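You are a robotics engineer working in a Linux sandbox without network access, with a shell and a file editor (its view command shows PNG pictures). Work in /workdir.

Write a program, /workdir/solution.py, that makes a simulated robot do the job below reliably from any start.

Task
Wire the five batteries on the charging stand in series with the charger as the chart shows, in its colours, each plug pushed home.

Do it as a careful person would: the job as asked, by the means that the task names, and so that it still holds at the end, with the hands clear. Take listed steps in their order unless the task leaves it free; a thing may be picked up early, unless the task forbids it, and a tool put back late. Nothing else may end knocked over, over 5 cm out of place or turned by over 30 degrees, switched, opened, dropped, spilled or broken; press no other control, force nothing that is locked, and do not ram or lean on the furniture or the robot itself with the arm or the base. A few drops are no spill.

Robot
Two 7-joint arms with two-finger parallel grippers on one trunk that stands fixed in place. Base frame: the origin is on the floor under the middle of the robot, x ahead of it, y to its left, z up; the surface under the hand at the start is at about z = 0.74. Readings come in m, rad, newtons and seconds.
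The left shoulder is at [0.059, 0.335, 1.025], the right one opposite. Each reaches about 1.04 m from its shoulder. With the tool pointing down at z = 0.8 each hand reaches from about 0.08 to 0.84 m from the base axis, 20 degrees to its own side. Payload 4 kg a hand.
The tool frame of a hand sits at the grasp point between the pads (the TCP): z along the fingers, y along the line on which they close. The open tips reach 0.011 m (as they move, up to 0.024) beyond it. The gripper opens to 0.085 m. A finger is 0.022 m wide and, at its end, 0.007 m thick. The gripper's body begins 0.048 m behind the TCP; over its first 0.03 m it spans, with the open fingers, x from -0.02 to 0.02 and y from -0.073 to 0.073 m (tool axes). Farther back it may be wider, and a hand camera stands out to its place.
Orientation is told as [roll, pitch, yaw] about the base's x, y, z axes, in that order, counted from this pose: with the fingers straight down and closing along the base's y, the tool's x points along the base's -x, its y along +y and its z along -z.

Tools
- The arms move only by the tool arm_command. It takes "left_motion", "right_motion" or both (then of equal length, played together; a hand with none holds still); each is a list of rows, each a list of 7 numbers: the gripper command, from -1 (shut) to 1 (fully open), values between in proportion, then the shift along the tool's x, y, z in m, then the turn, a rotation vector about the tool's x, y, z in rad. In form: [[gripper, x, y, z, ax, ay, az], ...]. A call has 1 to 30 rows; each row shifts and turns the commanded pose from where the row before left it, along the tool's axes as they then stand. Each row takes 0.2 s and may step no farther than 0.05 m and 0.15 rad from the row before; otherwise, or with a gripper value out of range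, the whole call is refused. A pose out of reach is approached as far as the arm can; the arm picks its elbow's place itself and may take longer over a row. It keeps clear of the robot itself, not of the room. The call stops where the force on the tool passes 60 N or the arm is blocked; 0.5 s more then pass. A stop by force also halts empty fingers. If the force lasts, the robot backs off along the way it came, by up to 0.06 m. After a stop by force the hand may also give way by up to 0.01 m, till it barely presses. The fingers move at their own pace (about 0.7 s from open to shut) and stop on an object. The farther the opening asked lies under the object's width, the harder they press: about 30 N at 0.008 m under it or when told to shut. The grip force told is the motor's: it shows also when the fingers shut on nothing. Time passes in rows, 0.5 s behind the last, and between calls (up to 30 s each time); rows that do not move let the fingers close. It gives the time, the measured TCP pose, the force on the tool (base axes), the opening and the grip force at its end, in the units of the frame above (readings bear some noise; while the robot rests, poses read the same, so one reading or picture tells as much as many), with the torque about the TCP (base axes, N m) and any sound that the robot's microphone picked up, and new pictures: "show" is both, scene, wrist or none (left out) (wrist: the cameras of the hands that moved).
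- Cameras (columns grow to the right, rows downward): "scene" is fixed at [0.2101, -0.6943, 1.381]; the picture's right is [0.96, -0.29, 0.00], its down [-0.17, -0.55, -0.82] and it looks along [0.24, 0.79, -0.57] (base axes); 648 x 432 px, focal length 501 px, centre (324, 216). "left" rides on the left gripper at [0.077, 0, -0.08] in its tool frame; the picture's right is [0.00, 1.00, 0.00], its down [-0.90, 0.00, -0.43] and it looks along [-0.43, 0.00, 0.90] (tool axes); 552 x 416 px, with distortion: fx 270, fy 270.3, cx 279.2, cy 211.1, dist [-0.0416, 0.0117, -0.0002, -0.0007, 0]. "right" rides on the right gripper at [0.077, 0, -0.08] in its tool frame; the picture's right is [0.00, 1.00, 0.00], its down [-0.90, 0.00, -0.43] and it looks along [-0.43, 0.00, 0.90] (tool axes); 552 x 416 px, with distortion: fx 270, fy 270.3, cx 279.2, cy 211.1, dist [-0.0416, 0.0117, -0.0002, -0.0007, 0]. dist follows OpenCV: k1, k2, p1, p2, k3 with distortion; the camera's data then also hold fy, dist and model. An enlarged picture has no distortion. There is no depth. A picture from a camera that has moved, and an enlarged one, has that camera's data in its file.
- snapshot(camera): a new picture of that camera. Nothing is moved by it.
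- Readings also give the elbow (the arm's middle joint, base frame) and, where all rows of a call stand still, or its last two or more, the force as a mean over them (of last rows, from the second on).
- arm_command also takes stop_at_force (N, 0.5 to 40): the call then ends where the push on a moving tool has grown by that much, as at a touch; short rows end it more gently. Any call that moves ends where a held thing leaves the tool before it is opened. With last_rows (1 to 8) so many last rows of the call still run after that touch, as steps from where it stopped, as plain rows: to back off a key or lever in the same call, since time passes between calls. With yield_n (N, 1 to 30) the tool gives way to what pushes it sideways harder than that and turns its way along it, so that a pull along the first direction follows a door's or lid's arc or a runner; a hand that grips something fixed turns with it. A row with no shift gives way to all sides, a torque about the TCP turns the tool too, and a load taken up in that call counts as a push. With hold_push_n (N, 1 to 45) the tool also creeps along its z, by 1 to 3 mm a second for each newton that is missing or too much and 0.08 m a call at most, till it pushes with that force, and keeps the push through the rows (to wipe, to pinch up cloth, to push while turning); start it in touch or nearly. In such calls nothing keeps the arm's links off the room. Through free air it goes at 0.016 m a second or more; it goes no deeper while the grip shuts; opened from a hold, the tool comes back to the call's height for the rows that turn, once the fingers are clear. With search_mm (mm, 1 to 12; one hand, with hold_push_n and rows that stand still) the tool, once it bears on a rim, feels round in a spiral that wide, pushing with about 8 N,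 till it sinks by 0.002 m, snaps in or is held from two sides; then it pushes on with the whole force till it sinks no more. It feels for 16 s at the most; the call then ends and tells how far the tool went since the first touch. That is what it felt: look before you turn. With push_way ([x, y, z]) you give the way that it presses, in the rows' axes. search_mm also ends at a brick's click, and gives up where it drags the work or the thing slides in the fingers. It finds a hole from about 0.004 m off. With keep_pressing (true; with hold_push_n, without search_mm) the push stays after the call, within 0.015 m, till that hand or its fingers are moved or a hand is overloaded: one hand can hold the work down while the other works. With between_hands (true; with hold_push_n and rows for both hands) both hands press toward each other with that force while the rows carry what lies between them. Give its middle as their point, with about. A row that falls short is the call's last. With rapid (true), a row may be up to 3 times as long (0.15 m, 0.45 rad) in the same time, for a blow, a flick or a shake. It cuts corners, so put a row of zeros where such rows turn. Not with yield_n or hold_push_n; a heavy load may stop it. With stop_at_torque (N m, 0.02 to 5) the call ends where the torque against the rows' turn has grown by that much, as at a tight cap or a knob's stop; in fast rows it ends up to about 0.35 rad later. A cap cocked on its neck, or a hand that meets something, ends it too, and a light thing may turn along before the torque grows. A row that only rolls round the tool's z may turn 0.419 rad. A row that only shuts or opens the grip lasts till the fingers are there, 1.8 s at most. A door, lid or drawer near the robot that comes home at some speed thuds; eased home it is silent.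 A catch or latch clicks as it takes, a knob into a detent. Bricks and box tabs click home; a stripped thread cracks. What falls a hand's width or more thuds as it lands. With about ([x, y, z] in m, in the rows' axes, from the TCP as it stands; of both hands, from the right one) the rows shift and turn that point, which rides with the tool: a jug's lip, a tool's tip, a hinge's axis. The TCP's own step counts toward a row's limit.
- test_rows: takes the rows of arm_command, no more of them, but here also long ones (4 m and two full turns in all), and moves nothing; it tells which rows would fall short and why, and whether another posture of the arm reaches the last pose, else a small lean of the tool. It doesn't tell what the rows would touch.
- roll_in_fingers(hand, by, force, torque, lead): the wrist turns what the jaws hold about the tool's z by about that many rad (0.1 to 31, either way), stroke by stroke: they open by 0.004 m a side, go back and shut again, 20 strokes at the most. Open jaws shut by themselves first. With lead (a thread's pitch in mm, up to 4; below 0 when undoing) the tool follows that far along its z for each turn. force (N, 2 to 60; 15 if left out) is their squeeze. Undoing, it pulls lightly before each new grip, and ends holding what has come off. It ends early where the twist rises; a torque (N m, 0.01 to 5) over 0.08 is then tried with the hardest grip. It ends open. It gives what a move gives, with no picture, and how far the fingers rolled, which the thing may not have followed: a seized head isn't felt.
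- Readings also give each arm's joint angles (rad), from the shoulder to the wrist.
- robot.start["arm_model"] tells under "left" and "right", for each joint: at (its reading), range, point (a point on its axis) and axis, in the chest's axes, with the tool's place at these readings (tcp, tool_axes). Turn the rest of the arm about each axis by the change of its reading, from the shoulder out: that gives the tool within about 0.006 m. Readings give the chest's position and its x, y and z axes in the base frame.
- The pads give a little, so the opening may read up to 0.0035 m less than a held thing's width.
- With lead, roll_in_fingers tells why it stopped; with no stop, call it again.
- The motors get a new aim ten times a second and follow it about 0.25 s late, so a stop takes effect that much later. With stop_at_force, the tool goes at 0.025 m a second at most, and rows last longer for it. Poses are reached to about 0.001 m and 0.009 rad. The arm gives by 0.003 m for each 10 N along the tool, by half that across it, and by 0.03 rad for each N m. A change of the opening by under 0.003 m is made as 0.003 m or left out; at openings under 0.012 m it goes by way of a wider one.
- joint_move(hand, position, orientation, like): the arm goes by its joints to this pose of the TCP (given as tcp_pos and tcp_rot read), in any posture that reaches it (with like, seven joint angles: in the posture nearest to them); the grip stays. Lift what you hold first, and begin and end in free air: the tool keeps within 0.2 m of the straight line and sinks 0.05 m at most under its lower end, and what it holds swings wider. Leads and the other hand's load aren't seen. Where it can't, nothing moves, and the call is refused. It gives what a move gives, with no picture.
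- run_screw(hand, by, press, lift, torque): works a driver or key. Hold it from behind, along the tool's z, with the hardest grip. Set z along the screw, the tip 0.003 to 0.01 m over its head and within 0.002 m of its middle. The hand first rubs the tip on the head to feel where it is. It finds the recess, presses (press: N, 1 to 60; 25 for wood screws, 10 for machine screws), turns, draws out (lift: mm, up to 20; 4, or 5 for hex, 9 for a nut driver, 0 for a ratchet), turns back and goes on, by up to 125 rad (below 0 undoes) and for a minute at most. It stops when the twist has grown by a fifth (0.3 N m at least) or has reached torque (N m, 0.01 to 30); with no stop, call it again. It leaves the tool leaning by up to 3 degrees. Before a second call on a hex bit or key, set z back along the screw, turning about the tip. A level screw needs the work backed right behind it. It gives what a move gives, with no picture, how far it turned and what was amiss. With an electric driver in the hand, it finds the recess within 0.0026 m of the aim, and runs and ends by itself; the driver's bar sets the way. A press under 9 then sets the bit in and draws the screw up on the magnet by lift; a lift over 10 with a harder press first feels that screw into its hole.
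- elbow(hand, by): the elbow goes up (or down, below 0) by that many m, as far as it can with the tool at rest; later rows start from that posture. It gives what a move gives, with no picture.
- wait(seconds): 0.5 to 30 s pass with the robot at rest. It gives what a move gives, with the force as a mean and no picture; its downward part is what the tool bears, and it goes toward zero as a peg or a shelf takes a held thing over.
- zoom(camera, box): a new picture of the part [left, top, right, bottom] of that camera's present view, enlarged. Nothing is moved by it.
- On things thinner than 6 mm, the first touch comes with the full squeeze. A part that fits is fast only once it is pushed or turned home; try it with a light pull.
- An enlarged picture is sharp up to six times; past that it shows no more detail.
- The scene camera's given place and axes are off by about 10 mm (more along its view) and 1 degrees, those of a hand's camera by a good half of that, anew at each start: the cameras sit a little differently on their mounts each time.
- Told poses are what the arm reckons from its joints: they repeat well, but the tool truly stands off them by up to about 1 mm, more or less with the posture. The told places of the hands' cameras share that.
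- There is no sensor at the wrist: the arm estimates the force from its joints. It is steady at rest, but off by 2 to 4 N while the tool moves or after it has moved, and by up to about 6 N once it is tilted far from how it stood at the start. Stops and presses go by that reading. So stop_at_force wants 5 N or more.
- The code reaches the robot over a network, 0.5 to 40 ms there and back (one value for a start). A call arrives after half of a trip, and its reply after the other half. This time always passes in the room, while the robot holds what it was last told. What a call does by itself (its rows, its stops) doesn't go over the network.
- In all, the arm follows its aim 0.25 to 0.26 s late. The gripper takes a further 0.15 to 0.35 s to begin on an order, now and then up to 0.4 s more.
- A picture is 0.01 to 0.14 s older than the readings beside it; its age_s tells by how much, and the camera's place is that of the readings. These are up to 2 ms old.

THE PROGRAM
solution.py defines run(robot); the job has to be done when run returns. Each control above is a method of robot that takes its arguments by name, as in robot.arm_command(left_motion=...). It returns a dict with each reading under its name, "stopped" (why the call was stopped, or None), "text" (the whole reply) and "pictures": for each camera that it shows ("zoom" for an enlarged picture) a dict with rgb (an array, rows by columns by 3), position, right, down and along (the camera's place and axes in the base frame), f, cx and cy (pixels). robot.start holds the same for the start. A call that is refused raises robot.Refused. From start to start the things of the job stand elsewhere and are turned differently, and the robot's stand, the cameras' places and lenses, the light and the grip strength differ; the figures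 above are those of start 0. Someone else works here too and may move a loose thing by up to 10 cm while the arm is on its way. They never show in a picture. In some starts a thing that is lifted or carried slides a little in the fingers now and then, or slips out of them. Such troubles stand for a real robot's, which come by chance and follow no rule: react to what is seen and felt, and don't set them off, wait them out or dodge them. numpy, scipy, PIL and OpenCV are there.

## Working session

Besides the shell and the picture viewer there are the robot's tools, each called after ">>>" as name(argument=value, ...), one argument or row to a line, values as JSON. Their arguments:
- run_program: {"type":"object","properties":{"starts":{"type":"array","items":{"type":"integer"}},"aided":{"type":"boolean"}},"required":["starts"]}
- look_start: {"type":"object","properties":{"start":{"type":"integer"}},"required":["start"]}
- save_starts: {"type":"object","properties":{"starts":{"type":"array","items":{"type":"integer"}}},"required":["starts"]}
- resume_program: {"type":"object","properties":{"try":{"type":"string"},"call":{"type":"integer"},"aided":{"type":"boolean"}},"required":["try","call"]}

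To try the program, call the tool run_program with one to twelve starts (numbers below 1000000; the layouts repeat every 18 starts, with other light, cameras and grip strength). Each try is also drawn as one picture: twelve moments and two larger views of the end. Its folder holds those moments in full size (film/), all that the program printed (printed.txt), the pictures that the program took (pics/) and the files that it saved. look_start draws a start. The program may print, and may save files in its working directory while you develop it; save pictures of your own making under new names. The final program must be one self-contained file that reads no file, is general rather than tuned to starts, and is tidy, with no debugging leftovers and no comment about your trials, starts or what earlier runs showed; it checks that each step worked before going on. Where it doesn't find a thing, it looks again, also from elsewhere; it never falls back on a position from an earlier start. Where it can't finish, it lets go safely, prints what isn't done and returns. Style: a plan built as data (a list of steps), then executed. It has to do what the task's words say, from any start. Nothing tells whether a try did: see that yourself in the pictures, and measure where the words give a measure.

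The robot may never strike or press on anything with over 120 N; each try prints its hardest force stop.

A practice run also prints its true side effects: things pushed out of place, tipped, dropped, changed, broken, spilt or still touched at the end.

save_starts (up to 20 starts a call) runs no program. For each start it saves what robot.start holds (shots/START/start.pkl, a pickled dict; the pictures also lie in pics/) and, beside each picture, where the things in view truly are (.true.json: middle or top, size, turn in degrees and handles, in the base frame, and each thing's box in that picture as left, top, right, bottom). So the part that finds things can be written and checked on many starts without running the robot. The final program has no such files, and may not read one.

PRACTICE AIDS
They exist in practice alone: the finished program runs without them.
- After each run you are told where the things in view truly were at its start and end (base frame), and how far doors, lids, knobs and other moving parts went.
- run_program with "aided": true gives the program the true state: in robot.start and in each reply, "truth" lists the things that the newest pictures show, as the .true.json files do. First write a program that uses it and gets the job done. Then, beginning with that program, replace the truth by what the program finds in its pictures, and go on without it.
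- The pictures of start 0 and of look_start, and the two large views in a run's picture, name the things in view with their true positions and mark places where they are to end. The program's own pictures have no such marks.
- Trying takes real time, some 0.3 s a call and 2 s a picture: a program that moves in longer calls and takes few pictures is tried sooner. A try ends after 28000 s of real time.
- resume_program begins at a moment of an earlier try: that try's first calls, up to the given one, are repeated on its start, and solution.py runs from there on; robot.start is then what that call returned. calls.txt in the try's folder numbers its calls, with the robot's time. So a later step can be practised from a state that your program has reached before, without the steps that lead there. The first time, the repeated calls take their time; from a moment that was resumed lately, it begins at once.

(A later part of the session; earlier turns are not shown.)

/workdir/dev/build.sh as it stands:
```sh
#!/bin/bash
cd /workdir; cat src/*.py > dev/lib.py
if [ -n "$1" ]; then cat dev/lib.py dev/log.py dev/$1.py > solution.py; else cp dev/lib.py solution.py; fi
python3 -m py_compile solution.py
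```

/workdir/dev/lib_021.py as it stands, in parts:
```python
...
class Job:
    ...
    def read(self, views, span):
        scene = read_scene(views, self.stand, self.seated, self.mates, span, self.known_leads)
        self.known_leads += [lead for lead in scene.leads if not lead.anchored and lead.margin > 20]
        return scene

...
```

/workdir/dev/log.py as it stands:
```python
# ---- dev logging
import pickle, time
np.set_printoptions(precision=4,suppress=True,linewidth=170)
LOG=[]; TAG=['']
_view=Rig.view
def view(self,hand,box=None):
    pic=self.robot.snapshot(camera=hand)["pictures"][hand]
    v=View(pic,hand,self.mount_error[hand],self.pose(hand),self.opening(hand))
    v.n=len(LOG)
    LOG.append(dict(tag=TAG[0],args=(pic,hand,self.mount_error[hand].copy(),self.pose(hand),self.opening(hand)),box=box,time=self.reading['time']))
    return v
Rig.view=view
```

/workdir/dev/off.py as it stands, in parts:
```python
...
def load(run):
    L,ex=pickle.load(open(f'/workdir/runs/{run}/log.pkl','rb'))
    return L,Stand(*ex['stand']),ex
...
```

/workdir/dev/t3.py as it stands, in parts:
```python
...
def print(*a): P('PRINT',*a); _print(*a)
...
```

>>> run_program(
  starts=[4,5,6,8,9,10,11,14,15,16],
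  aided=true,
)

```text
start 4: the program ran to its end; ended at 769 s after 463 calls; force stops 0; side effects: none; picture: runs/021_start4/film.png
truly, at the start (base frame, m): red lead middle [0.292, 0.191, 0.743]; red plug middle [0.391, 0.2, 0.747], turned -97.0 degrees; red plug middle [0.386, 0.158, 0.747], turned -97.0 degrees; blue lead middle [0.377, 0.384, 0.743]; blue plug middle [0.476, 0.397, 0.747], turned -95.0 degrees; blue plug middle [0.472, 0.355, 0.747], turned -95.0 degrees; blue lead middle [0.38, 0.14, 0.744]; blue plug middle [0.464, 0.183, 0.747], turned -67.0 degrees; blue plug middle [0.48, 0.145, 0.747], turned -67.0 degrees; blue lead middle [0.386, 0.052, 0.743]; blue plug middle [0.483, 0.077, 0.747], turned -88.0 degrees; blue plug middle [0.484, 0.035, 0.747], turned -88.0 degrees; blue lead middle [0.313, -0.211, 0.745]; blue plug middle [0.413, -0.2, 0.747], turned -95.0 degrees; blue plug middle [0.408, -0.243, 0.747], turned -97.0 degrees; black lead middle [0.37, -0.178, 0.743]
truly, at the end (base frame, m): red lead middle [0.435, 0.275, 0.787]; red plug middle [0.53, 0.32, 0.802], turned -90.0 degrees; red plug middle [0.53, 0.234, 0.802], turned -90.0 degrees; blue lead middle [0.434, 0.171, 0.787]; blue plug middle [0.53, 0.198, 0.802], turned -90.0 degrees; blue plug middle [0.53, 0.146, 0.802], turned -90.0 degrees; blue lead middle [0.437, 0.074, 0.785]; blue plug middle [0.53, 0.11, 0.802], turned -90.0 degrees; blue plug middle [0.53, 0.022, 0.802], turned -90.0 degrees; blue lead middle [0.435, 0.015, 0.788]; blue plug middle [0.53, 0.058, 0.802], turned -90.0 degrees; blue plug middle [0.53, -0.03, 0.802], turned -90.0 degrees; blue lead middle [0.435, -0.108, 0.785]; blue plug middle [0.53, -0.066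, 0.802], turned -90.0 degrees; blue plug middle [0.53, -0.154, 0.802], turned -90.0 degrees; black lead middle [0.438, -0.177, 0.788]
The blue plug for plus of battery 3: the plug slipped out of the fingers. Looking again.
The blue plug for plus of battery 5: the plug slipped out of the fingers. Looking again.
All twelve plugs are home, wired as the chart shows.
real 803

start 5: the program ran to its end; ended at 697 s after 424 calls; force stops 0; side effects: none; picture: runs/021_start5/film.png
truly, at the start (base frame, m): red lead middle [0.467, -0.011, 0.743]; red plug middle [0.55, 0.044, 0.747], turned -69.0 degrees; red plug middle [0.566, 0.005, 0.747], turned -69.0 degrees; blue lead middle [0.402, 0.113, 0.743]; blue plug middle [0.498, 0.141, 0.747], turned -86.0 degrees; blue plug middle [0.501, 0.1, 0.747], turned -86.0 degrees; blue lead middle [0.475, -0.076, 0.743]; blue plug middle [0.569, -0.043, 0.747], turned -83.0 degrees; blue plug middle [0.574, -0.085, 0.747], turned -83.0 degrees; blue lead middle [0.467, -0.147, 0.743]; blue plug middle [0.567, -0.152, 0.747], turned -105.0 degrees; blue plug middle [0.556, -0.192, 0.747], turned -105.0 degrees; blue lead middle [0.47, -0.477, 0.743]; blue plug middle [0.543, -0.409, 0.747], turned -60.0 degrees; blue plug middle [0.564, -0.446, 0.747], turned -60.0 degrees; black lead middle [0.442, -0.252, 0.743]
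truly, at the end (base frame, m): red lead middle [0.535, 0.127, 0.787]; red plug middle [0.63, 0.084, 0.802], turned -90.0 degrees; blue lead middle [0.534, 0.021, 0.788]; blue plug middle [0.63, 0.048, 0.802], turned -90.0 degrees; blue plug middle [0.63, -0.004, 0.802], turned -90.0 degrees; blue lead middle [0.535, -0.086, 0.785]; blue plug middle [0.63, -0.04, 0.802], turned -90.0 degrees; blue plug middle [0.63, -0.128, 0.802], turned -90.0 degrees; blue lead middle [0.535, -0.135, 0.787]; blue plug middle [0.63, -0.092, 0.802], turned -90.0 degrees; blue plug middle [0.63, -0.18, 0.802], turned -90.0 degrees; blue lead middle [0.535, -0.259, 0.786]; blue plug middle [0.63, -0.216, 0.802], turned -90.0 degrees; blue plug middle [0.63, -0.304, 0.802], turned -91.0 degrees; black lead middle [0.537, -0.328, 0.787]; black plug middle [0.63, -0.268, 0.802], turned -90.0 degrees
The blue plug for minus of battery 3: the plug is no longer where it was seen. Looking again.
The black plug for minus of the charger: the plug is no longer where it was seen. Looking again.
All twelve plugs are home, wired as the chart shows.
real 704

start 6: the program ran to its end; ended at 972 s after 583 calls; force stops 0; side effects: none; picture: runs/021_start6/film.png
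truly, at the start (base frame, m): red lead middle [0.44, 0.098, 0.743]; red plug middle [0.538, 0.126, 0.747], turned -82.0 degrees; red plug middle [0.535, 0.088, 0.747], turned -83.0 degrees; blue lead middle [0.477, 0.305, 0.743]; blue plug middle [0.577, 0.297, 0.747], turned -107.0 degrees; blue plug middle [0.565, 0.257, 0.747], turned -107.0 degrees; blue lead middle [0.406, -0.004, 0.747]; blue plug middle [0.5, 0.006, 0.747], turned 102.0 degrees; blue plug middle [0.496, -0.039, 0.748], turned 62.0 degrees; blue lead middle [0.435, -0.177, 0.745]; blue plug middle [0.514, -0.118, 0.747], turned -65.0 degrees; blue plug middle [0.531, -0.151, 0.747], turned -66.0 degrees; blue lead middle [0.47, -0.296, 0.743]; blue plug middle [0.569, -0.278, 0.747], turned -92.0 degrees; blue plug middle [0.567, -0.32, 0.747], turned -92.0 degrees; black lead middle [0.454, -0.222, 0.743]
truly, at the end (base frame, m): red lead middle [0.535, 0.177, 0.787]; red plug middle [0.63, 0.22, 0.802], turned -90.0 degrees; red plug middle [0.63, 0.134, 0.802], turned -90.0 degrees; blue lead middle [0.536, 0.071, 0.779]; blue plug middle [0.63, 0.098, 0.802], turned -90.0 degrees; blue plug middle [0.63, 0.046, 0.802], turned -90.0 degrees; blue lead middle [0.536, -0.035, 0.789]; blue plug middle [0.63, -0.078, 0.802], turned 90.0 degrees; blue plug middle [0.63, 0.01, 0.802], turned 90.0 degrees; blue lead middle [0.535, -0.085, 0.789]; blue plug middle [0.63, -0.042, 0.802], turned -90.0 degrees; blue plug middle [0.63, -0.13, 0.802], turned -90.0 degrees; blue lead middle [0.535, -0.209, 0.786]; blue plug middle [0.63, -0.166, 0.802], turned -90.0 degrees; blue plug middle [0.63, -0.254, 0.802], turned -90.0 degrees; black lead middle [0.537, -0.278, 0.787]
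The blue plug for plus of battery 3: the plug did not snap home. Looking again.
The blue plug for minus of battery 3: the plug slipped out of the fingers. Looking again.
The blue plug for minus of battery 3: the plug did not snap home. Looking again.
The blue plug for plus of battery 4: the plug slipped out of the fingers. Looking again.
The blue plug for plus of battery 2: the plug did not snap home. Looking again.
The black plug for minus of the charger: the plug slipped out of the fingers. Looking again.
The red plug for plus of battery 1: the plug is no longer where it was seen. Looking again.
All twelve plugs are home, wired as the chart shows.
real 983

start 8: the program ran to its end; ended at 777 s after 532 calls; force stops 0; side effects: none; picture: runs/021_start8/film.png
truly, at the start (base frame, m): red lead middle [0.503, 0.197, 0.743]; red plug middle [0.602, 0.197, 0.747], turned -102.0 degrees; red plug middle [0.593, 0.156, 0.747], turned -102.0 degrees; blue lead middle [0.537, 0.345, 0.743]; blue plug middle [0.636, 0.33, 0.747], turned -111.0 degrees; blue plug middle [0.621, 0.291, 0.747], turned -111.0 degrees; blue lead middle [0.527, 0.094, 0.743]; blue plug middle [0.619, 0.054, 0.747], turned -126.0 degrees; blue plug middle [0.594, 0.02, 0.747], turned -126.0 degrees; blue lead middle [0.517, -0.127, 0.743]; blue plug middle [0.602, -0.073, 0.747], turned -70.0 degrees; blue plug middle [0.616, -0.113, 0.747], turned -70.0 degrees; blue lead middle [0.54, -0.369, 0.743]; blue plug middle [0.635, -0.335, 0.747], turned -83.0 degrees; blue plug middle [0.64, -0.377, 0.747], turned -83.0 degrees; black lead middle [0.538, -0.187, 0.743]
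truly, at the end (base frame, m): red plug middle [0.68, 0.27, 0.802], turned -90.0 degrees; blue lead middle [0.584, 0.12, 0.787]; blue plug middle [0.68, 0.148, 0.802], turned -90.0 degrees; blue plug middle [0.68, 0.096, 0.802], turned -90.0 degrees; blue lead middle [0.585, 0.015, 0.786]; blue plug middle [0.68, 0.06, 0.802], turned -90.0 degrees; blue plug middle [0.68, -0.028, 0.802], turned -90.0 degrees; blue lead middle [0.585, -0.036, 0.788]; blue plug middle [0.68, 0.008, 0.802], turned -90.0 degrees; blue plug middle [0.68, -0.08, 0.802], turned -90.0 degrees; blue lead middle [0.585, -0.159, 0.786]; blue plug middle [0.68, -0.116, 0.802], turned -90.0 degrees; blue plug middle [0.68, -0.204, 0.802], turned -90.0 degrees; black lead middle [0.587, -0.228, 0.787]; black plug middle [0.68, -0.168, 0.802], turned -90.0 degrees; black plug middle [0.68, -0.29, 0.802], turned -90.0 degrees
The blue plug for plus of battery 2: the plug slipped out of the fingers. Looking again.
The red plug for plus of the charger: the plug slipped out of the fingers. Looking again.
All twelve plugs are home, wired as the chart shows.
real 775

start 9: the program ran to its end; ended at 803 s after 479 calls; force stops 0; side effects: none; picture: runs/021_start9/film.png
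truly, at the start (base frame, m): red lead middle [0.301, 0.12, 0.743]; red plug middle [0.391, 0.162, 0.747], turned -77.0 degrees; red plug middle [0.401, 0.121, 0.747], turned -77.0 degrees; blue lead middle [0.327, 0.315, 0.743]; blue plug middle [0.427, 0.308, 0.747], turned -106.0 degrees; blue plug middle [0.415, 0.268, 0.747], turned -106.0 degrees; blue lead middle [0.312, -0.003, 0.743]; blue plug middle [0.401, 0.042, 0.747], turned -75.0 degrees; blue plug middle [0.411, 0.001, 0.747], turned -75.0 degrees; blue lead middle [0.385, -0.076, 0.743]; blue plug middle [0.485, -0.074, 0.747], turned -101.0 degrees; blue plug middle [0.477, -0.116, 0.747], turned -101.0 degrees; blue lead middle [0.342, -0.283, 0.743]; blue plug middle [0.441, -0.27, 0.747], turned -95.0 degrees; blue plug middle [0.437, -0.311, 0.747], turned -95.0 degrees; black lead middle [0.334, -0.173, 0.743]
truly, at the end (base frame, m): red lead middle [0.435, 0.229, 0.786]; red plug middle [0.53, 0.27, 0.802], turned -90.0 degrees; red plug middle [0.53, 0.184, 0.802], turned -90.0 degrees; blue lead middle [0.434, 0.121, 0.787]; blue plug middle [0.53, 0.148, 0.802], turned -90.0 degrees; blue plug middle [0.53, 0.096, 0.802], turned -90.0 degrees; blue lead middle [0.435, 0.015, 0.786]; blue plug middle [0.53, 0.06, 0.802], turned -90.0 degrees; blue plug middle [0.53, -0.028, 0.802], turned -90.0 degrees; blue lead middle [0.435, -0.035, 0.787]; blue plug middle [0.53, 0.008, 0.802], turned -90.0 degrees; blue plug middle [0.53, -0.08, 0.802], turned -90.0 degrees; blue lead middle [0.436, -0.161, 0.784]; blue plug middle [0.53, -0.116, 0.802], turned -90.0 degrees; blue plug middle [0.53, -0.204, 0.802], turned -90.0 degrees; black lead middle [0.451, -0.223, 0.794]
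The black plug for minus of battery 5: the plug slipped out of the fingers. Looking again.
The black plug for minus of battery 5: the plug is no longer where it was seen. Looking again.
The black plug for minus of battery 5: the plug is no longer where it was seen. Looking again.
The red plug for plus of battery 1: the plug is no longer where it was seen. Looking again.
All twelve plugs are home, wired as the chart shows.
real 811

start 10: the program ran to its end; ended at 717 s after 438 calls; force stops 0; side effects: none; picture: runs/021_start10/film.png
truly, at the start (base frame, m): red lead middle [0.491, 0.087, 0.743]; red plug middle [0.59, 0.098, 0.747], turned -96.0 degrees; red plug middle [0.586, 0.056, 0.747], turned -96.0 degrees; blue lead middle [0.426, 0.206, 0.743]; blue plug middle [0.52, 0.239, 0.747], turned -83.0 degrees; blue plug middle [0.526, 0.198, 0.747], turned -83.0 degrees; blue lead middle [0.438, -0.037, 0.743]; blue plug middle [0.536, -0.017, 0.747], turned -91.0 degrees; blue plug middle [0.535, -0.059, 0.747], turned -91.0 degrees; blue lead middle [0.482, -0.145, 0.743]; blue plug middle [0.573, -0.118, 0.747], turned -76.0 degrees; blue plug middle [0.583, -0.159, 0.747], turned -76.0 degrees; blue lead middle [0.444, -0.268, 0.743]; blue plug middle [0.542, -0.288, 0.747], turned -114.0 degrees; blue plug middle [0.525, -0.326, 0.747], turned -114.0 degrees; black lead middle [0.38, -0.179, 0.743]
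truly, at the end (base frame, m): red lead middle [0.535, 0.174, 0.787]; red plug middle [0.63, 0.22, 0.802], turned -90.0 degrees; red plug middle [0.63, 0.134, 0.802], turned -90.0 degrees; blue lead middle [0.534, 0.071, 0.787]; blue plug middle [0.63, 0.098, 0.802], turned -90.0 degrees; blue plug middle [0.63, 0.046, 0.802], turned -90.0 degrees; blue lead middle [0.538, -0.032, 0.778]; blue plug middle [0.63, 0.01, 0.802], turned -90.0 degrees; blue plug middle [0.63, -0.078, 0.802], turned -89.0 degrees; blue lead middle [0.535, -0.076, 0.79]; blue plug middle [0.63, -0.042, 0.802], turned -90.0 degrees; blue plug middle [0.63, -0.13, 0.802], turned -91.0 degrees; blue lead middle [0.535, -0.21, 0.785]; blue plug middle [0.63, -0.166, 0.802], turned -90.0 degrees; blue plug middle [0.63, -0.254, 0.802], turned -90.0 degrees; black lead middle [0.552, -0.273, 0.791]
All twelve plugs are home, wired as the chart shows.
real 747

start 11: the program ran to its end; ended at 693 s after 464 calls; force stops 0; side effects: none; picture: runs/021_start11/film.png
truly, at the start (base frame, m): red lead middle [0.401, 0.199, 0.743]; red plug middle [0.5, 0.195, 0.747], turned -104.0 degrees; red plug middle [0.49, 0.154, 0.747], turned -104.0 degrees; blue lead middle [0.449, 0.365, 0.743]; blue plug middle [0.544, 0.332, 0.747], turned -121.0 degrees; blue plug middle [0.522, 0.297, 0.747], turned -121.0 degrees; blue lead middle [0.381, 0.056, 0.743]; blue plug middle [0.477, 0.081, 0.747], turned -88.0 degrees; blue plug middle [0.479, 0.039, 0.747], turned -88.0 degrees; blue lead middle [0.424, -0.051, 0.743]; blue plug middle [0.524, -0.045, 0.747], turned -99.0 degrees; blue plug middle [0.518, -0.087, 0.747], turned -99.0 degrees; blue lead middle [0.428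, -0.326, 0.743]; blue plug middle [0.523, -0.294, 0.747], turned -84.0 degrees; blue plug middle [0.527, -0.336, 0.747], turned -84.0 degrees; black lead middle [0.346, -0.15, 0.743]
truly, at the end (base frame, m): red lead middle [0.485, 0.229, 0.786]; red plug middle [0.58, 0.27, 0.802], turned -90.0 degrees; red plug middle [0.58, 0.184, 0.802], turned -89.0 degrees; blue lead middle [0.484, 0.121, 0.787]; blue plug middle [0.58, 0.148, 0.802], turned -90.0 degrees; blue plug middle [0.58, 0.096, 0.802], turned -90.0 degrees; blue lead middle [0.488, 0.015, 0.778]; blue plug middle [0.58, 0.06, 0.802], turned -90.0 degrees; blue plug middle [0.58, -0.028, 0.802], turned -90.0 degrees; blue lead middle [0.485, -0.034, 0.788]; blue plug middle [0.58, 0.008, 0.802], turned -90.0 degrees; blue plug middle [0.58, -0.08, 0.802], turned -91.0 degrees; blue lead middle [0.485, -0.159, 0.786]; blue plug middle [0.58, -0.116, 0.802], turned -90.0 degrees; blue plug middle [0.58, -0.204, 0.802], turned -90.0 degrees; black lead middle [0.487, -0.231, 0.788]
The blue plug for minus of battery 1: the plug slipped out of the fingers. Looking again.
The red plug for plus of the charger: the plug is no longer where it was seen. Looking again.
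All twelve plugs are home, wired as the chart shows.
real 720

start 14: the program ran to its end; ended at 686 s after 423 calls; force stops 0; side effects: none; picture: runs/021_start14/film.png
truly, at the start (base frame, m): red lead middle [0.485, 0.185, 0.743]; red plug middle [0.574, 0.229, 0.747], turned -76.0 degrees; red plug middle [0.584, 0.189, 0.747], turned -76.0 degrees; blue lead middle [0.42, 0.352, 0.743]; blue plug middle [0.52, 0.357, 0.747], turned -99.0 degrees; blue plug middle [0.513, 0.316, 0.747], turned -99.0 degrees; blue lead middle [0.446, 0.042, 0.747]; blue plug middle [0.52, 0.113, 0.747], turned -55.0 degrees; blue plug middle [0.542, 0.066, 0.748], turned -64.0 degrees; blue lead middle [0.439, 0.033, 0.743]; blue plug middle [0.539, 0.02, 0.747], turned -109.0 degrees; blue plug middle [0.522, -0.022, 0.747], turned -111.0 degrees; blue lead middle [0.433, -0.237, 0.743]; blue plug middle [0.532, -0.221, 0.747], turned -93.0 degrees; blue plug middle [0.53, -0.263, 0.747], turned -93.0 degrees; black lead middle [0.405, -0.143, 0.743]
truly, at the end (base frame, m): red lead middle [0.535, 0.278, 0.787]; red plug middle [0.63, 0.32, 0.802], turned -90.0 degrees; red plug middle [0.63, 0.234, 0.802], turned -90.0 degrees; blue lead middle [0.534, 0.17, 0.786]; blue plug middle [0.63, 0.198, 0.802], turned -90.0 degrees; blue plug middle [0.63, 0.146, 0.802], turned -90.0 degrees; blue lead middle [0.535, 0.065, 0.785]; blue plug middle [0.63, 0.11, 0.802], turned -91.0 degrees; blue plug middle [0.63, 0.022, 0.802], turned -90.0 degrees; blue lead middle [0.538, 0.023, 0.79]; blue plug middle [0.63, 0.058, 0.802], turned -89.0 degrees; blue plug middle [0.63, -0.031, 0.802], turned -89.0 degrees; blue lead middle [0.535,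 -0.109, 0.785]; blue plug middle [0.63, -0.066, 0.802], turned -90.0 degrees; blue plug middle [0.63, -0.154, 0.802], turned -90.0 degrees; black lead middle [0.538, -0.176, 0.788]
The blue plug for minus of battery 1: the plug slipped out of the fingers. Looking again.
All twelve plugs are home, wired as the chart shows.
real 761

start 15: the program ran to its end; ended at 706 s after 461 calls; force stops 0; side effects: none; picture: runs/021_start15/film.png
truly, at the start (base frame, m): red lead middle [0.341, 0.154, 0.743]; red plug middle [0.44, 0.139, 0.747], turned -111.0 degrees; red plug middle [0.425, 0.1, 0.747], turned -111.0 degrees; blue lead middle [0.316, 0.22, 0.743]; blue plug middle [0.416, 0.23, 0.747], turned -96.0 degrees; blue plug middle [0.411, 0.188, 0.747], turned -97.0 degrees; blue lead middle [0.313, -0.017, 0.743]; blue plug middle [0.413, -0.009, 0.747], turned -98.0 degrees; blue plug middle [0.407, -0.051, 0.747], turned -98.0 degrees; blue lead middle [0.38, -0.138, 0.745]; blue plug middle [0.474, -0.107, 0.747], turned -87.0 degrees; blue plug middle [0.477, -0.149, 0.747], turned -87.0 degrees; blue lead middle [0.334, -0.385, 0.743]; blue plug middle [0.414, -0.326, 0.747], turned -66.0 degrees; blue plug middle [0.431, -0.364, 0.747], turned -66.0 degrees; black lead middle [0.28, -0.138, 0.743]
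truly, at the end (base frame, m): red lead middle [0.435, 0.178, 0.788]; red plug middle [0.53, 0.22, 0.802], turned -90.0 degrees; red plug middle [0.53, 0.134, 0.802], turned -91.0 degrees; blue lead middle [0.434, 0.07, 0.786]; blue plug middle [0.53, 0.098, 0.802], turned -91.0 degrees; blue plug middle [0.53, 0.046, 0.802], turned -90.0 degrees; blue lead middle [0.435, -0.033, 0.786]; blue plug middle [0.53, 0.01, 0.802], turned -90.0 degrees; blue plug middle [0.53, -0.078, 0.802], turned -90.0 degrees; blue lead middle [0.435, -0.088, 0.788]; blue plug middle [0.53, -0.042, 0.802], turned -90.0 degrees; blue plug middle [0.53, -0.13, 0.802], turned -91.0 degrees; blue lead middle [0.437, -0.21, 0.78]; blue plug middle [0.53, -0.166, 0.802], turned -90.0 degrees; black lead middle [0.449, -0.277, 0.794]; black plug middle [0.53, -0.218, 0.802], turned -90.0 degrees
The blue plug for plus of battery 3: the plug is no longer where it was seen. Looking again.
All twelve plugs are home, wired as the chart shows.
real 735

start 16: the program ran to its end; ended at 1403 s after 805 calls; force stops 0; side effects: none; picture: runs/021_start16/film.png
truly, at the start (base frame, m): red lead middle [0.465, 0.144, 0.743]; red plug middle [0.566, 0.141, 0.747], turned -110.0 degrees; red plug middle [0.552, 0.102, 0.747], turned -110.0 degrees; blue lead middle [0.383, 0.253, 0.743]; blue plug middle [0.474, 0.21, 0.747], turned -128.0 degrees; blue plug middle [0.448, 0.177, 0.747], turned -128.0 degrees; blue lead middle [0.453, -0.004, 0.743]; blue plug middle [0.549, 0.022, 0.747], turned -87.0 degrees; blue plug middle [0.552, -0.02, 0.747], turned -87.0 degrees; blue lead middle [0.442, -0.134, 0.743]; blue plug middle [0.533, -0.092, 0.747], turned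 -78.0 degrees; blue plug middle [0.542, -0.133, 0.747], turned -78.0 degrees; blue lead middle [0.451, -0.355, 0.743]; blue plug middle [0.535, -0.301, 0.747], turned -70.0 degrees; blue plug middle [0.549, -0.34, 0.747], turned -70.0 degrees; black lead middle [0.409, -0.225, 0.743]
truly, at the end (base frame, m): red lead middle [0.536, 0.172, 0.784]; red plug middle [0.63, 0.22, 0.802], turned -90.0 degrees; red plug middle [0.63, 0.134, 0.802], turned -90.0 degrees; blue lead middle [0.568, 0.072, 0.798]; blue plug middle [0.63, 0.098, 0.802], turned -90.0 degrees; blue plug middle [0.629, 0.046, 0.802], turned -90.0 degrees; blue lead middle [0.539, -0.035, 0.776]; blue plug middle [0.63, 0.01, 0.802], turned -90.0 degrees; blue plug middle [0.63, -0.078, 0.802], turned -90.0 degrees; blue lead middle [0.535, -0.084, 0.786]; blue plug middle [0.63, -0.042, 0.802], turned -90.0 degrees; blue plug middle [0.63, -0.13, 0.802], turned -89.0 degrees; blue lead middle [0.535, -0.209, 0.786]; blue plug middle [0.63, -0.166, 0.802], turned -90.0 degrees; blue plug middle [0.63, -0.254, 0.802], turned -90.0 degrees; black lead middle [0.537, -0.277, 0.786]
The blue plug for minus of battery 3: the plug slipped out of the fingers. Looking again.
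The blue plug for plus of battery 2: the plug slipped out of the fingers. Looking again.
The blue plug for minus of battery 1: the plug slipped out of the fingers. Looking again.
The blue plug for minus of battery 1: something is in the way of the fingers. Looking again.
The blue plug for minus of battery 1: something is in the way of the fingers. Looking again.
The blue plug for minus of battery 4: the plug slipped out of the fingers. Looking again.
All twelve plugs are home, wired as the chart shows.
real 1322
```

```bash
cd /workdir; python3 - <<'E'
import pickle,glob,ast,dis
cov=set()
for f in glob.glob('runs/021_start*/log.pkl'): cov|=pickle.load(open(f,'rb'))[1]['cov']
src=open('dev/lib_021.py').read(); lines=src.split('\n')
for f in ast.walk(ast.parse(src)):
    if isinstance(f,ast.FunctionDef):
        for n in ast.walk(f):
            if isinstance(n,ast.stmt) and n is not f and not (isinstance(n,ast.Expr) and isinstance(n.value,ast.Constant)) and not any(k in cov for k in range(n.lineno,n.end_lineno+1)): print(f.name,n.lineno,lines[n.lineno-1].strip()[:110])
E
for k in 16; do echo "== $k"; grep "ODD\|PRINT\|PRESSED\|LAID\|JOINTMOVE\|none\|snap False\|SEARCH\| gap \|pop\|thud\|TUG\|MOVE" runs/021_start$k/log.txt | grep -v " gap .* 0.0$\|All twelve" | sed 's/SEARCH.*/SEARCH/; s/pinch.*cost/cost/; s/tilt.*rev/rev/' | cut -c1-130; done; grep -c JOINTMOVE runs/021*/log.txt
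```

```text
fit_stand 388 return None
find_stand 420 raise Trouble("the charging stand was not found")
resting_place 1089 return None
run 1586 print(f"The work is broken off: {trouble}.")
view 198 picture = self.robot.snapshot(camera=hand)["pictures"][hand]
view 199 return View(picture, hand, self.mount_error[hand], self.pose(hand), self.opening(hand))
park 212 print(f"The {hand} arm cannot be unwound from here.")
travel 1231 rig.park(hand)
hover 1332 raise Trouble("the hand does not get there")
back_out 1356 rig.feel(hand, (np.r_[rig.aim[hand][0][:2], at[2] + 0.015], axes), force)
back_out 1357 rig.feel(hand, (at + 0.015 * UP, axes), force)
pull_clear 1374 raise Trouble("the fingers did not shut on the cable")
take 1390 rig.feel(hand, (before, axes), 12)
take 1391 self.back_out(pose)
take 1392 raise Trouble("the plug did not come up freely with the fingers")
move_plug 1481 self.lay_down(scene, plug, grasp, held, socket)
move_plug 1482 return
inspect 1515 print(f"The plug in {socket_name(self.stand, socket)} stands out: {trouble}.")
wire 1540 if lost == 2:
wire 1542 continue
wire 1541 self.inspect([k for k in step.sockets if k in self.seated])
wire 1550 doubts += 1
wire 1551 self.move_plug(scene, plug, socket, replace(way, direct=False))
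undone 1576 return ["no lead is plugged in"]
== 16
[  64s c43 v20] MOVE 1.1s blu(0.561,-0.019,0.747 y3 p0 s0.78) -> 6 left cov None rev 0 dir 1 cost 0.01 
[  99s c65 v24] MOVE 0.2s blu(0.564,0.035,0.746 y51 p0 s0.77) -> 4 left cov None rev 0 dir 1 cost -0.02 
[ 134s c87 v28] MOVE 0.5s blu(0.542,-0.090,0.746 y12 p0 s0.72) -> 5 left cov 0.0 rev 0 dir 1 cost 0.44 DRAW [-0.0244 -0.0054]
[ 163s c102 v29] PRINT inject pop 0.04
[ 165s c103 v29]   ODD l err [-1.  -0.6  0.7] F [-0.6 -0.5 -1.2] op 0.0141 gf 23.7  heard: pop 
[ 179s c113 v33] gap 5 blue None
[ 179s c113 v33] gap 5 blue None
[ 192s c123 v38] MOVE 0.4s blu(0.607,-0.050,0.746 y-7 p0 s0.67) -> 5 left cov None rev 0 dir 1 cost 0.19 
[ 209s c130 v39] PRINT inject slip
[ 210s c132 v39]   ODD l err [ 0.2 -0.   0.4] F [-0.8  0.  -0.2] op 0.0258 gf 0.1  heard: thud 
[ 221s c137 v39] LAID
[ 221s c137 v39] PRINT The blue plug for minus of battery 3: the plug slipped out of the fingers. Looking again.
[ 226s c143 v42] MOVE 0.4s blu(0.609,-0.056,0.746 y-12 p0 s0.71) -> 5 right cov None rev 0 dir 1 cost 0.39 
[ 255s c154 v43] PRINT inject soft
[ 258s c157 v43] inserted snap False
[ 266s c161 v45] gap 5 blue 5.1
[ 266s c161 v45] gap 5 blue 5.6
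[ 283s c173 v45] PRESSED 5
[ 300s c183 v50] MOVE 0.2s blu(0.569,-0.155,0.747 y-51 p0 s0.82) -> 7 right cov 0.11 rev 0 dir 1 cost 0.98 
[ 338s c205 v54] MOVE 0.5s blu(0.455,0.172,0.746 y-37 p0 s0.78) -> 3 left cov None rev 0 dir 1 cost 1.20 
[ 354s c212 v55] PRINT inject slip
[ 367s c219 v55] LAID
[ 367s c219 v55] PRINT The blue plug for plus of battery 2: the plug slipped out of the fingers. Looking again.
[ 372s c225 v58] MOVE 1.2s blu(0.480,0.204,0.746 y-28 p0 s0.77) -> 2 left cov None rev 0 dir 1 cost -0.05 
[ 388s c232 v59] PRINT inject slide [ 0.0023 -0.      0.0007] 0.015
[ 388s c232 v59] PRINT inject slip
[ 402s c239 v59] LAID
[ 402s c239 v59] PRINT The blue plug for minus of battery 1: the plug slipped out of the fingers. Looking again.
[ 408s c245 v62] TUG 2.3s blu(0.517,0.172,0.746 y-7 p0 s0.68) -> 3 left cov None cost 0.98
[ 439s c259 v65] TUG 2.1s blu(0.470,0.194,0.747 y-49 p-6 s0.66) -> 2 left cov None cost 1.13
[ 472s c273 v68] TUG 1.4s blu(0.467,0.219,0.747 y-65 p-9 s0.67) -> 2 left cov None cost 1.15
[ 501s c287 v71] TUG 1.4s blu(0.483,0.245,0.746 y-37 p0 s0.67) -> 3 left cov None cost 0.88
[ 534s c301 v74] TUG 1.6s blu(0.458,0.191,0.747 y-78 p-5 s0.68) -> 2 left cov None cost 1.38
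[ 567s c315 v77] TUG 1.3s blu(0.480,0.216,0.747 y-100 p-4 s0.67) -> 2 left cov None cost 1.27
[ 598s c329 v80] TUG 1.3s blu(0.477,0.218,0.747 y-74 p-4 s0.69) -> 2 left cov None cost 1.60
[ 607s c333 v82] TUG 1.3s blu(0.477,0.218,0.747 y-74 p-6 s0.74) -> 2 left cov None cost 1.24
[ 636s c347 v85] MOVE 1.3s blu(0.470,0.236,0.747 y-103 p-7 s0.71) -> 2 left cov None rev 0 dir 1 cost 3.46 
[ 652s c352 v86]   ODD l err [1.7 1.5 8.4] F [-0.2  1.1 -0.2] op 0.0205 gf 0.1 stopped in row 6 (left hand): the force on the tool
[ 653s c353 v86]   ODD l err [1.5 1.2 8.4] F [-0.2  0.7 -0.6] op 0.0205 gf 0.1 stopped in row 3 (left hand): the force on the tool
[ 655s c355 v86] PRINT The blue plug for minus of battery 1: something is in the way of the fingers. Looking again.
[ 667s c362 v89] TUG 1.4s blu(0.504,0.235,0.746 y-54 p0 s0.72) -> 3 left cov None cost 0.91
[ 699s c376 v92] MOVE 1.5s blu(0.461,0.196,0.747 y-95 p-9 s0.68) -> 2 left cov None rev 0 dir 1 cost 4.07 
[ 714s c381 v93]   ODD l err [1.8 1.8 8.2] F [-0.1  0.2  1.6] op 0.0209 gf 0.0 stopped in row 6 (left hand): the force on the tool
[ 716s c382 v93]   ODD l err [1.6 1.2 8.2] F [0.4 0.  0.3] op 0.0209 gf 0.2 stopped in row 3 (left hand): the force on the tool ch
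[ 718s c384 v93] PRINT The blue plug for minus of battery 1: something is in the way of the fingers. Looking again.
[ 730s c391 v96] TUG 1.5s blu(0.461,0.195,0.747 y-95 p-9 s0.67) -> 2 left cov None cost 1.39
[ 760s c405 v99] MOVE 1.3s blu(0.531,0.216,0.747 y-62 p0 s0.75) -> 3 left cov None rev 1 dir 1 cost 2.64 
[ 798s c426 v103] MOVE 0.3s blu(0.468,0.153,0.747 y117 p-13 s0.81) -> 2 left cov None rev 0 dir 1 cost -0.05 
[ 815s c433 v104] PRINT inject slide [ 0.004   0.     -0.0021] 0.036
[ 839s c437 v104] SEARCH
[ 843s c442 v104] PRINT inject pop 0.04
[ 845s c443 v104]   ODD l err [4.2 3.4 0.3] F [ 0.1 -0.6  0.5] op 0.0141 gf 23.9  heard: pop [0.209, 0.737, -0.405, 1.707, 0.766, 
[ 856s c449 v106] gap 2 blue None
[ 856s c449 v106] gap 2 blue None
[ 892s c477 v119] TUG 1.7s blu(0.622,0.060,0.750 y27 p-24 s0.60) -> 2 left cov None cost 2.66
[ 920s c485 v119]   ODD l err [  4.1  -3.8 -19.1] F [ 3.7 -2.2 -3.1] op 0.0236 gf 1.2 stopped in row 15 (left hand): the force on 
[ 927s c487 v119]   ODD l err [0.1 1.4 2.9] F [-0.2 -0.3  0.9] op 0.0847 gf 0.1   [-1.025, 0.41, -0.789, 1.412, 0.291, 1.447, 2.18
[ 933s c493 v122] MOVE 0.4s blu(0.543,-0.297,0.747 y20 p0 s0.82) -> 8 right cov None rev 0 dir 1 cost 0.25 
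[ 948s c500 v123] PRINT inject slip
[ 950s c502 v123]   ODD r err [-0.1 -0.2 -0.1] F [ 0.5 -0.1 -0.8] op 0.0255 gf 0.0  heard: thud 
[ 961s c507 v123] LAID
[ 961s c507 v123] PRINT The blue plug for minus of battery 4: the plug slipped out of the fingers. Looking again.
[ 967s c513 v126] MOVE 0.4s blu(0.575,-0.222,0.746 y6 p0 s0.84) -> 8 right cov None rev 0 dir 1 cost -0.03 
[ 996s c534 v130] MOVE 0.2s blu(0.557,-0.324,0.747 y-44 p0 s0.75) -> 10 right cov None rev 0 dir 1 cost -0.06 
[1031s c560 v134] TUG 1.9s bla(0.518,-0.236,0.746 y3 p0 s0.68) -> 11 right cov 0.0 cost 0.68
[1063s c574 v137] MOVE 0.5s bla(0.483,-0.228,0.746 y40 p0 s0.68) -> 9 right cov 0.0 rev 1 dir 1 cost 0.72 DRAW [-0.0302 -0.0262]
[1105s c599 v141] MOVE 0.2s bla(0.520,-0.369,0.746 y-73 p0 s0.77) -> 11 right cov None rev 0 dir 1 cost -0.08 
[1119s c606 v142] PRINT inject slide [-0.0028  0.     -0.0014] 0.06
[1147s c632 v145] TUG 2.3s red(0.576,0.138,0.746 y-17 p0 s0.81) -> 0 left cov 0.03 cost 0.88
[1182s c647 v148] MOVE 1.0s red(0.509,0.281,0.746 y-23 p0 s0.81) -> 0 left cov None rev 0 dir 1 cost 0.20 
[1215s c668 v152] MOVE 0.2s red(0.513,0.155,0.747 y-56 p0 s0.72) -> 1 left cov 0.0 rev 1 dir 1 cost 0.62 DRAW [0.0003 0.025 ]
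[1302s c736 v178] MOVE 2.0s blu(0.465,0.042,0.746 y-110 p-12 s0.76) -> 2 left cov 0.09 rev 0 dir 1 cost 2.15 
runs/021_start10/log.txt:0
runs/021_start11/log.txt:0
runs/021_start14/log.txt:1
runs/021_start15/log.txt:0
runs/021_start16/log.txt:0
runs/021_start4/log.txt:1
runs/021_start5/log.txt:0
runs/021_start6/log.txt:0
runs/021_start8/log.txt:0
runs/021_start9/log.txt:0
```

View /workdir/runs/021_start16/film.png

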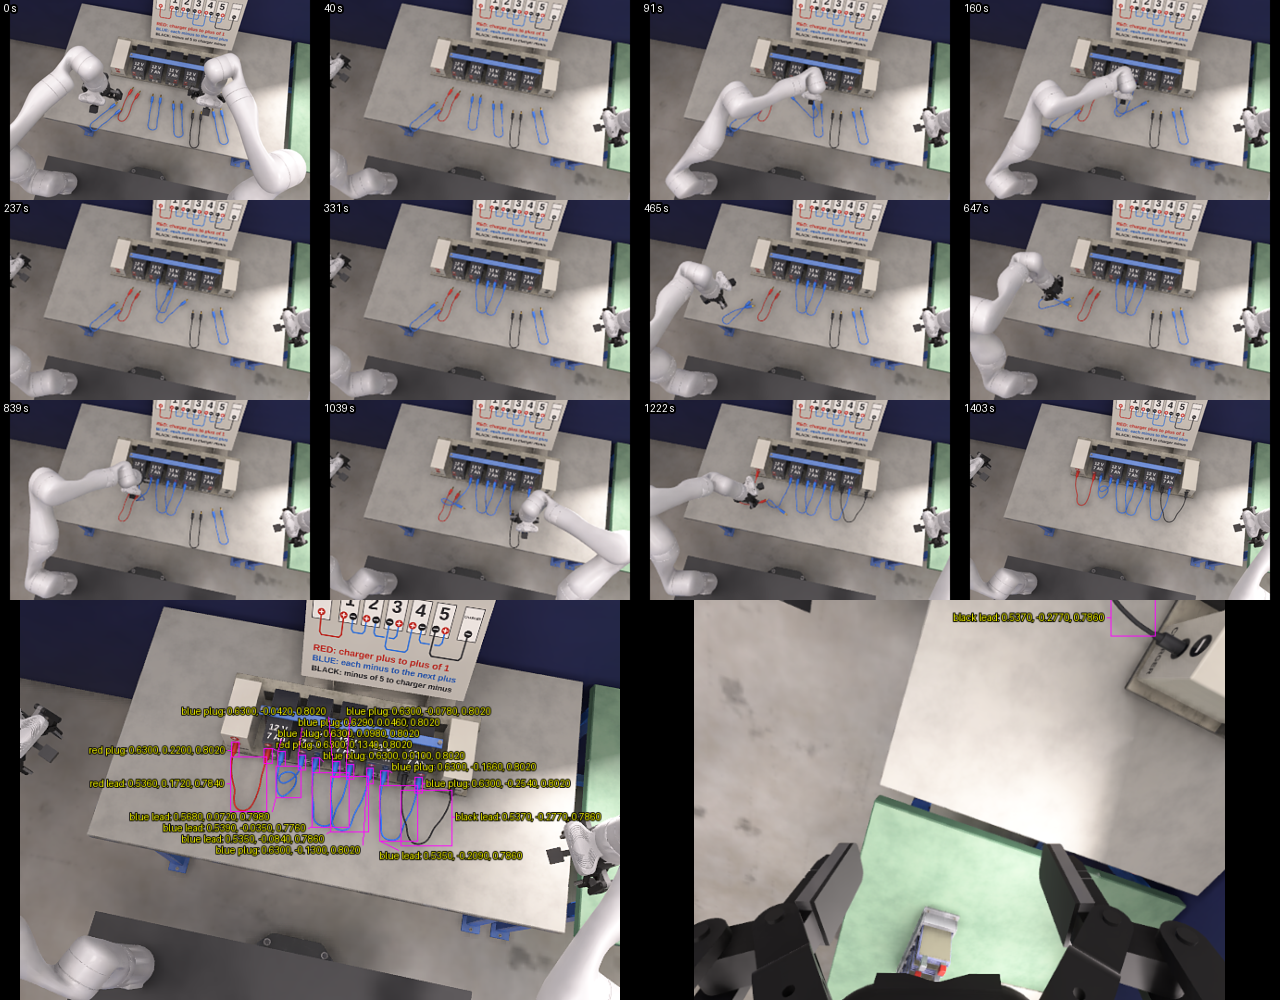

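```bash
cd /workdir; dev/build.sh; mkdir -p dev/src_v022; cp src/* dev/src_v022/; md5sum solution.py; wc -l solution.py; grep -n "open(\|pickle\|truth\|start[0-9 ]\|time\.\|import " solution.py; grep -n "#" solution.py | cut -c1-150; awk 'length>120' solution.py
```

```text
37b44896effc7196903ca9a9dcc80611  solution.py
1590 solution.py
7:import itertools
8:import re
9:from dataclasses import dataclass, field, replace
11:import cv2
12:import numpy as np
13:from scipy import ndimage
14:from scipy.optimize import least_squares
15:from scipy.spatial.transform import Rotation
1201:    """Carries out the plan with one hand at a time."""
23:# The robot (m, rad, N). The right arm is the left one's mirror image.
34:# The stand (m). Sockets are listed from left to right, from the middle of the row.
41:# A lead (m).
91:# ---------------------------------------------------------------- the arms
222:# ---------------------------------------------------------------- pictures
267:# ---------------------------------------------------------------- the stand
423:# ---------------------------------------------------------------- plugs and cables
751:UNJOINED_COST = {"red": 90.0, "blue": 45.0, "black": 90.0}    # high where a colour has only one lead
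899:# ---------------------------------------------------------------- grasps
901:GRASP_TILT = 0.30       # of the fingers against a plug's normal, so that the hand stays clear of the stand
902:GRASP_BACK = 0.017      # from the barrel's front to where it is held
903:GRASP_DEPTH = 0.0212    # from the TCP along the fingers to the plug's axis
904:CARRY_HEIGHT = 0.095    # of a plug over the table, clear of the loops
905:COVER_COST = 4.0        # of lifting a plug from under another lead's loop
906:SNAG_COST = 8.0         # of catching a plugged-in cable with the fingers
1152:# ---------------------------------------------------------------- the plan
1190:# ---------------------------------------------------------------- doing it
1194:SAG = 0.0007    # rad for each newton, by which the hand tips forward as it pushes
1208:        self.mates = {}         # for each socket, the one it is to be joined to
1209:        self.seated = {}        # for each filled socket, the colour of its plug
1210:        self.home = {}          # for each socket, whether its plug was last heard or seen to be home
1211:        self.known_leads = []   # the loose leads whose two ends were clearly seen to belong together
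1212:        self.failures = []      # the places and grasps of the moves that did not work out
1213:        self.stiff = set()      # the sockets in which a plug did not snap home
1214:        self.tugs = 0           # in the present step
1217:    # ------------------------------------------------------------ getting about and looking
1292:    # ------------------------------------------------------------ choosing
1327:    # ------------------------------------------------------------ handling
1492:    # ------------------------------------------------------------ checking and running the plan
```

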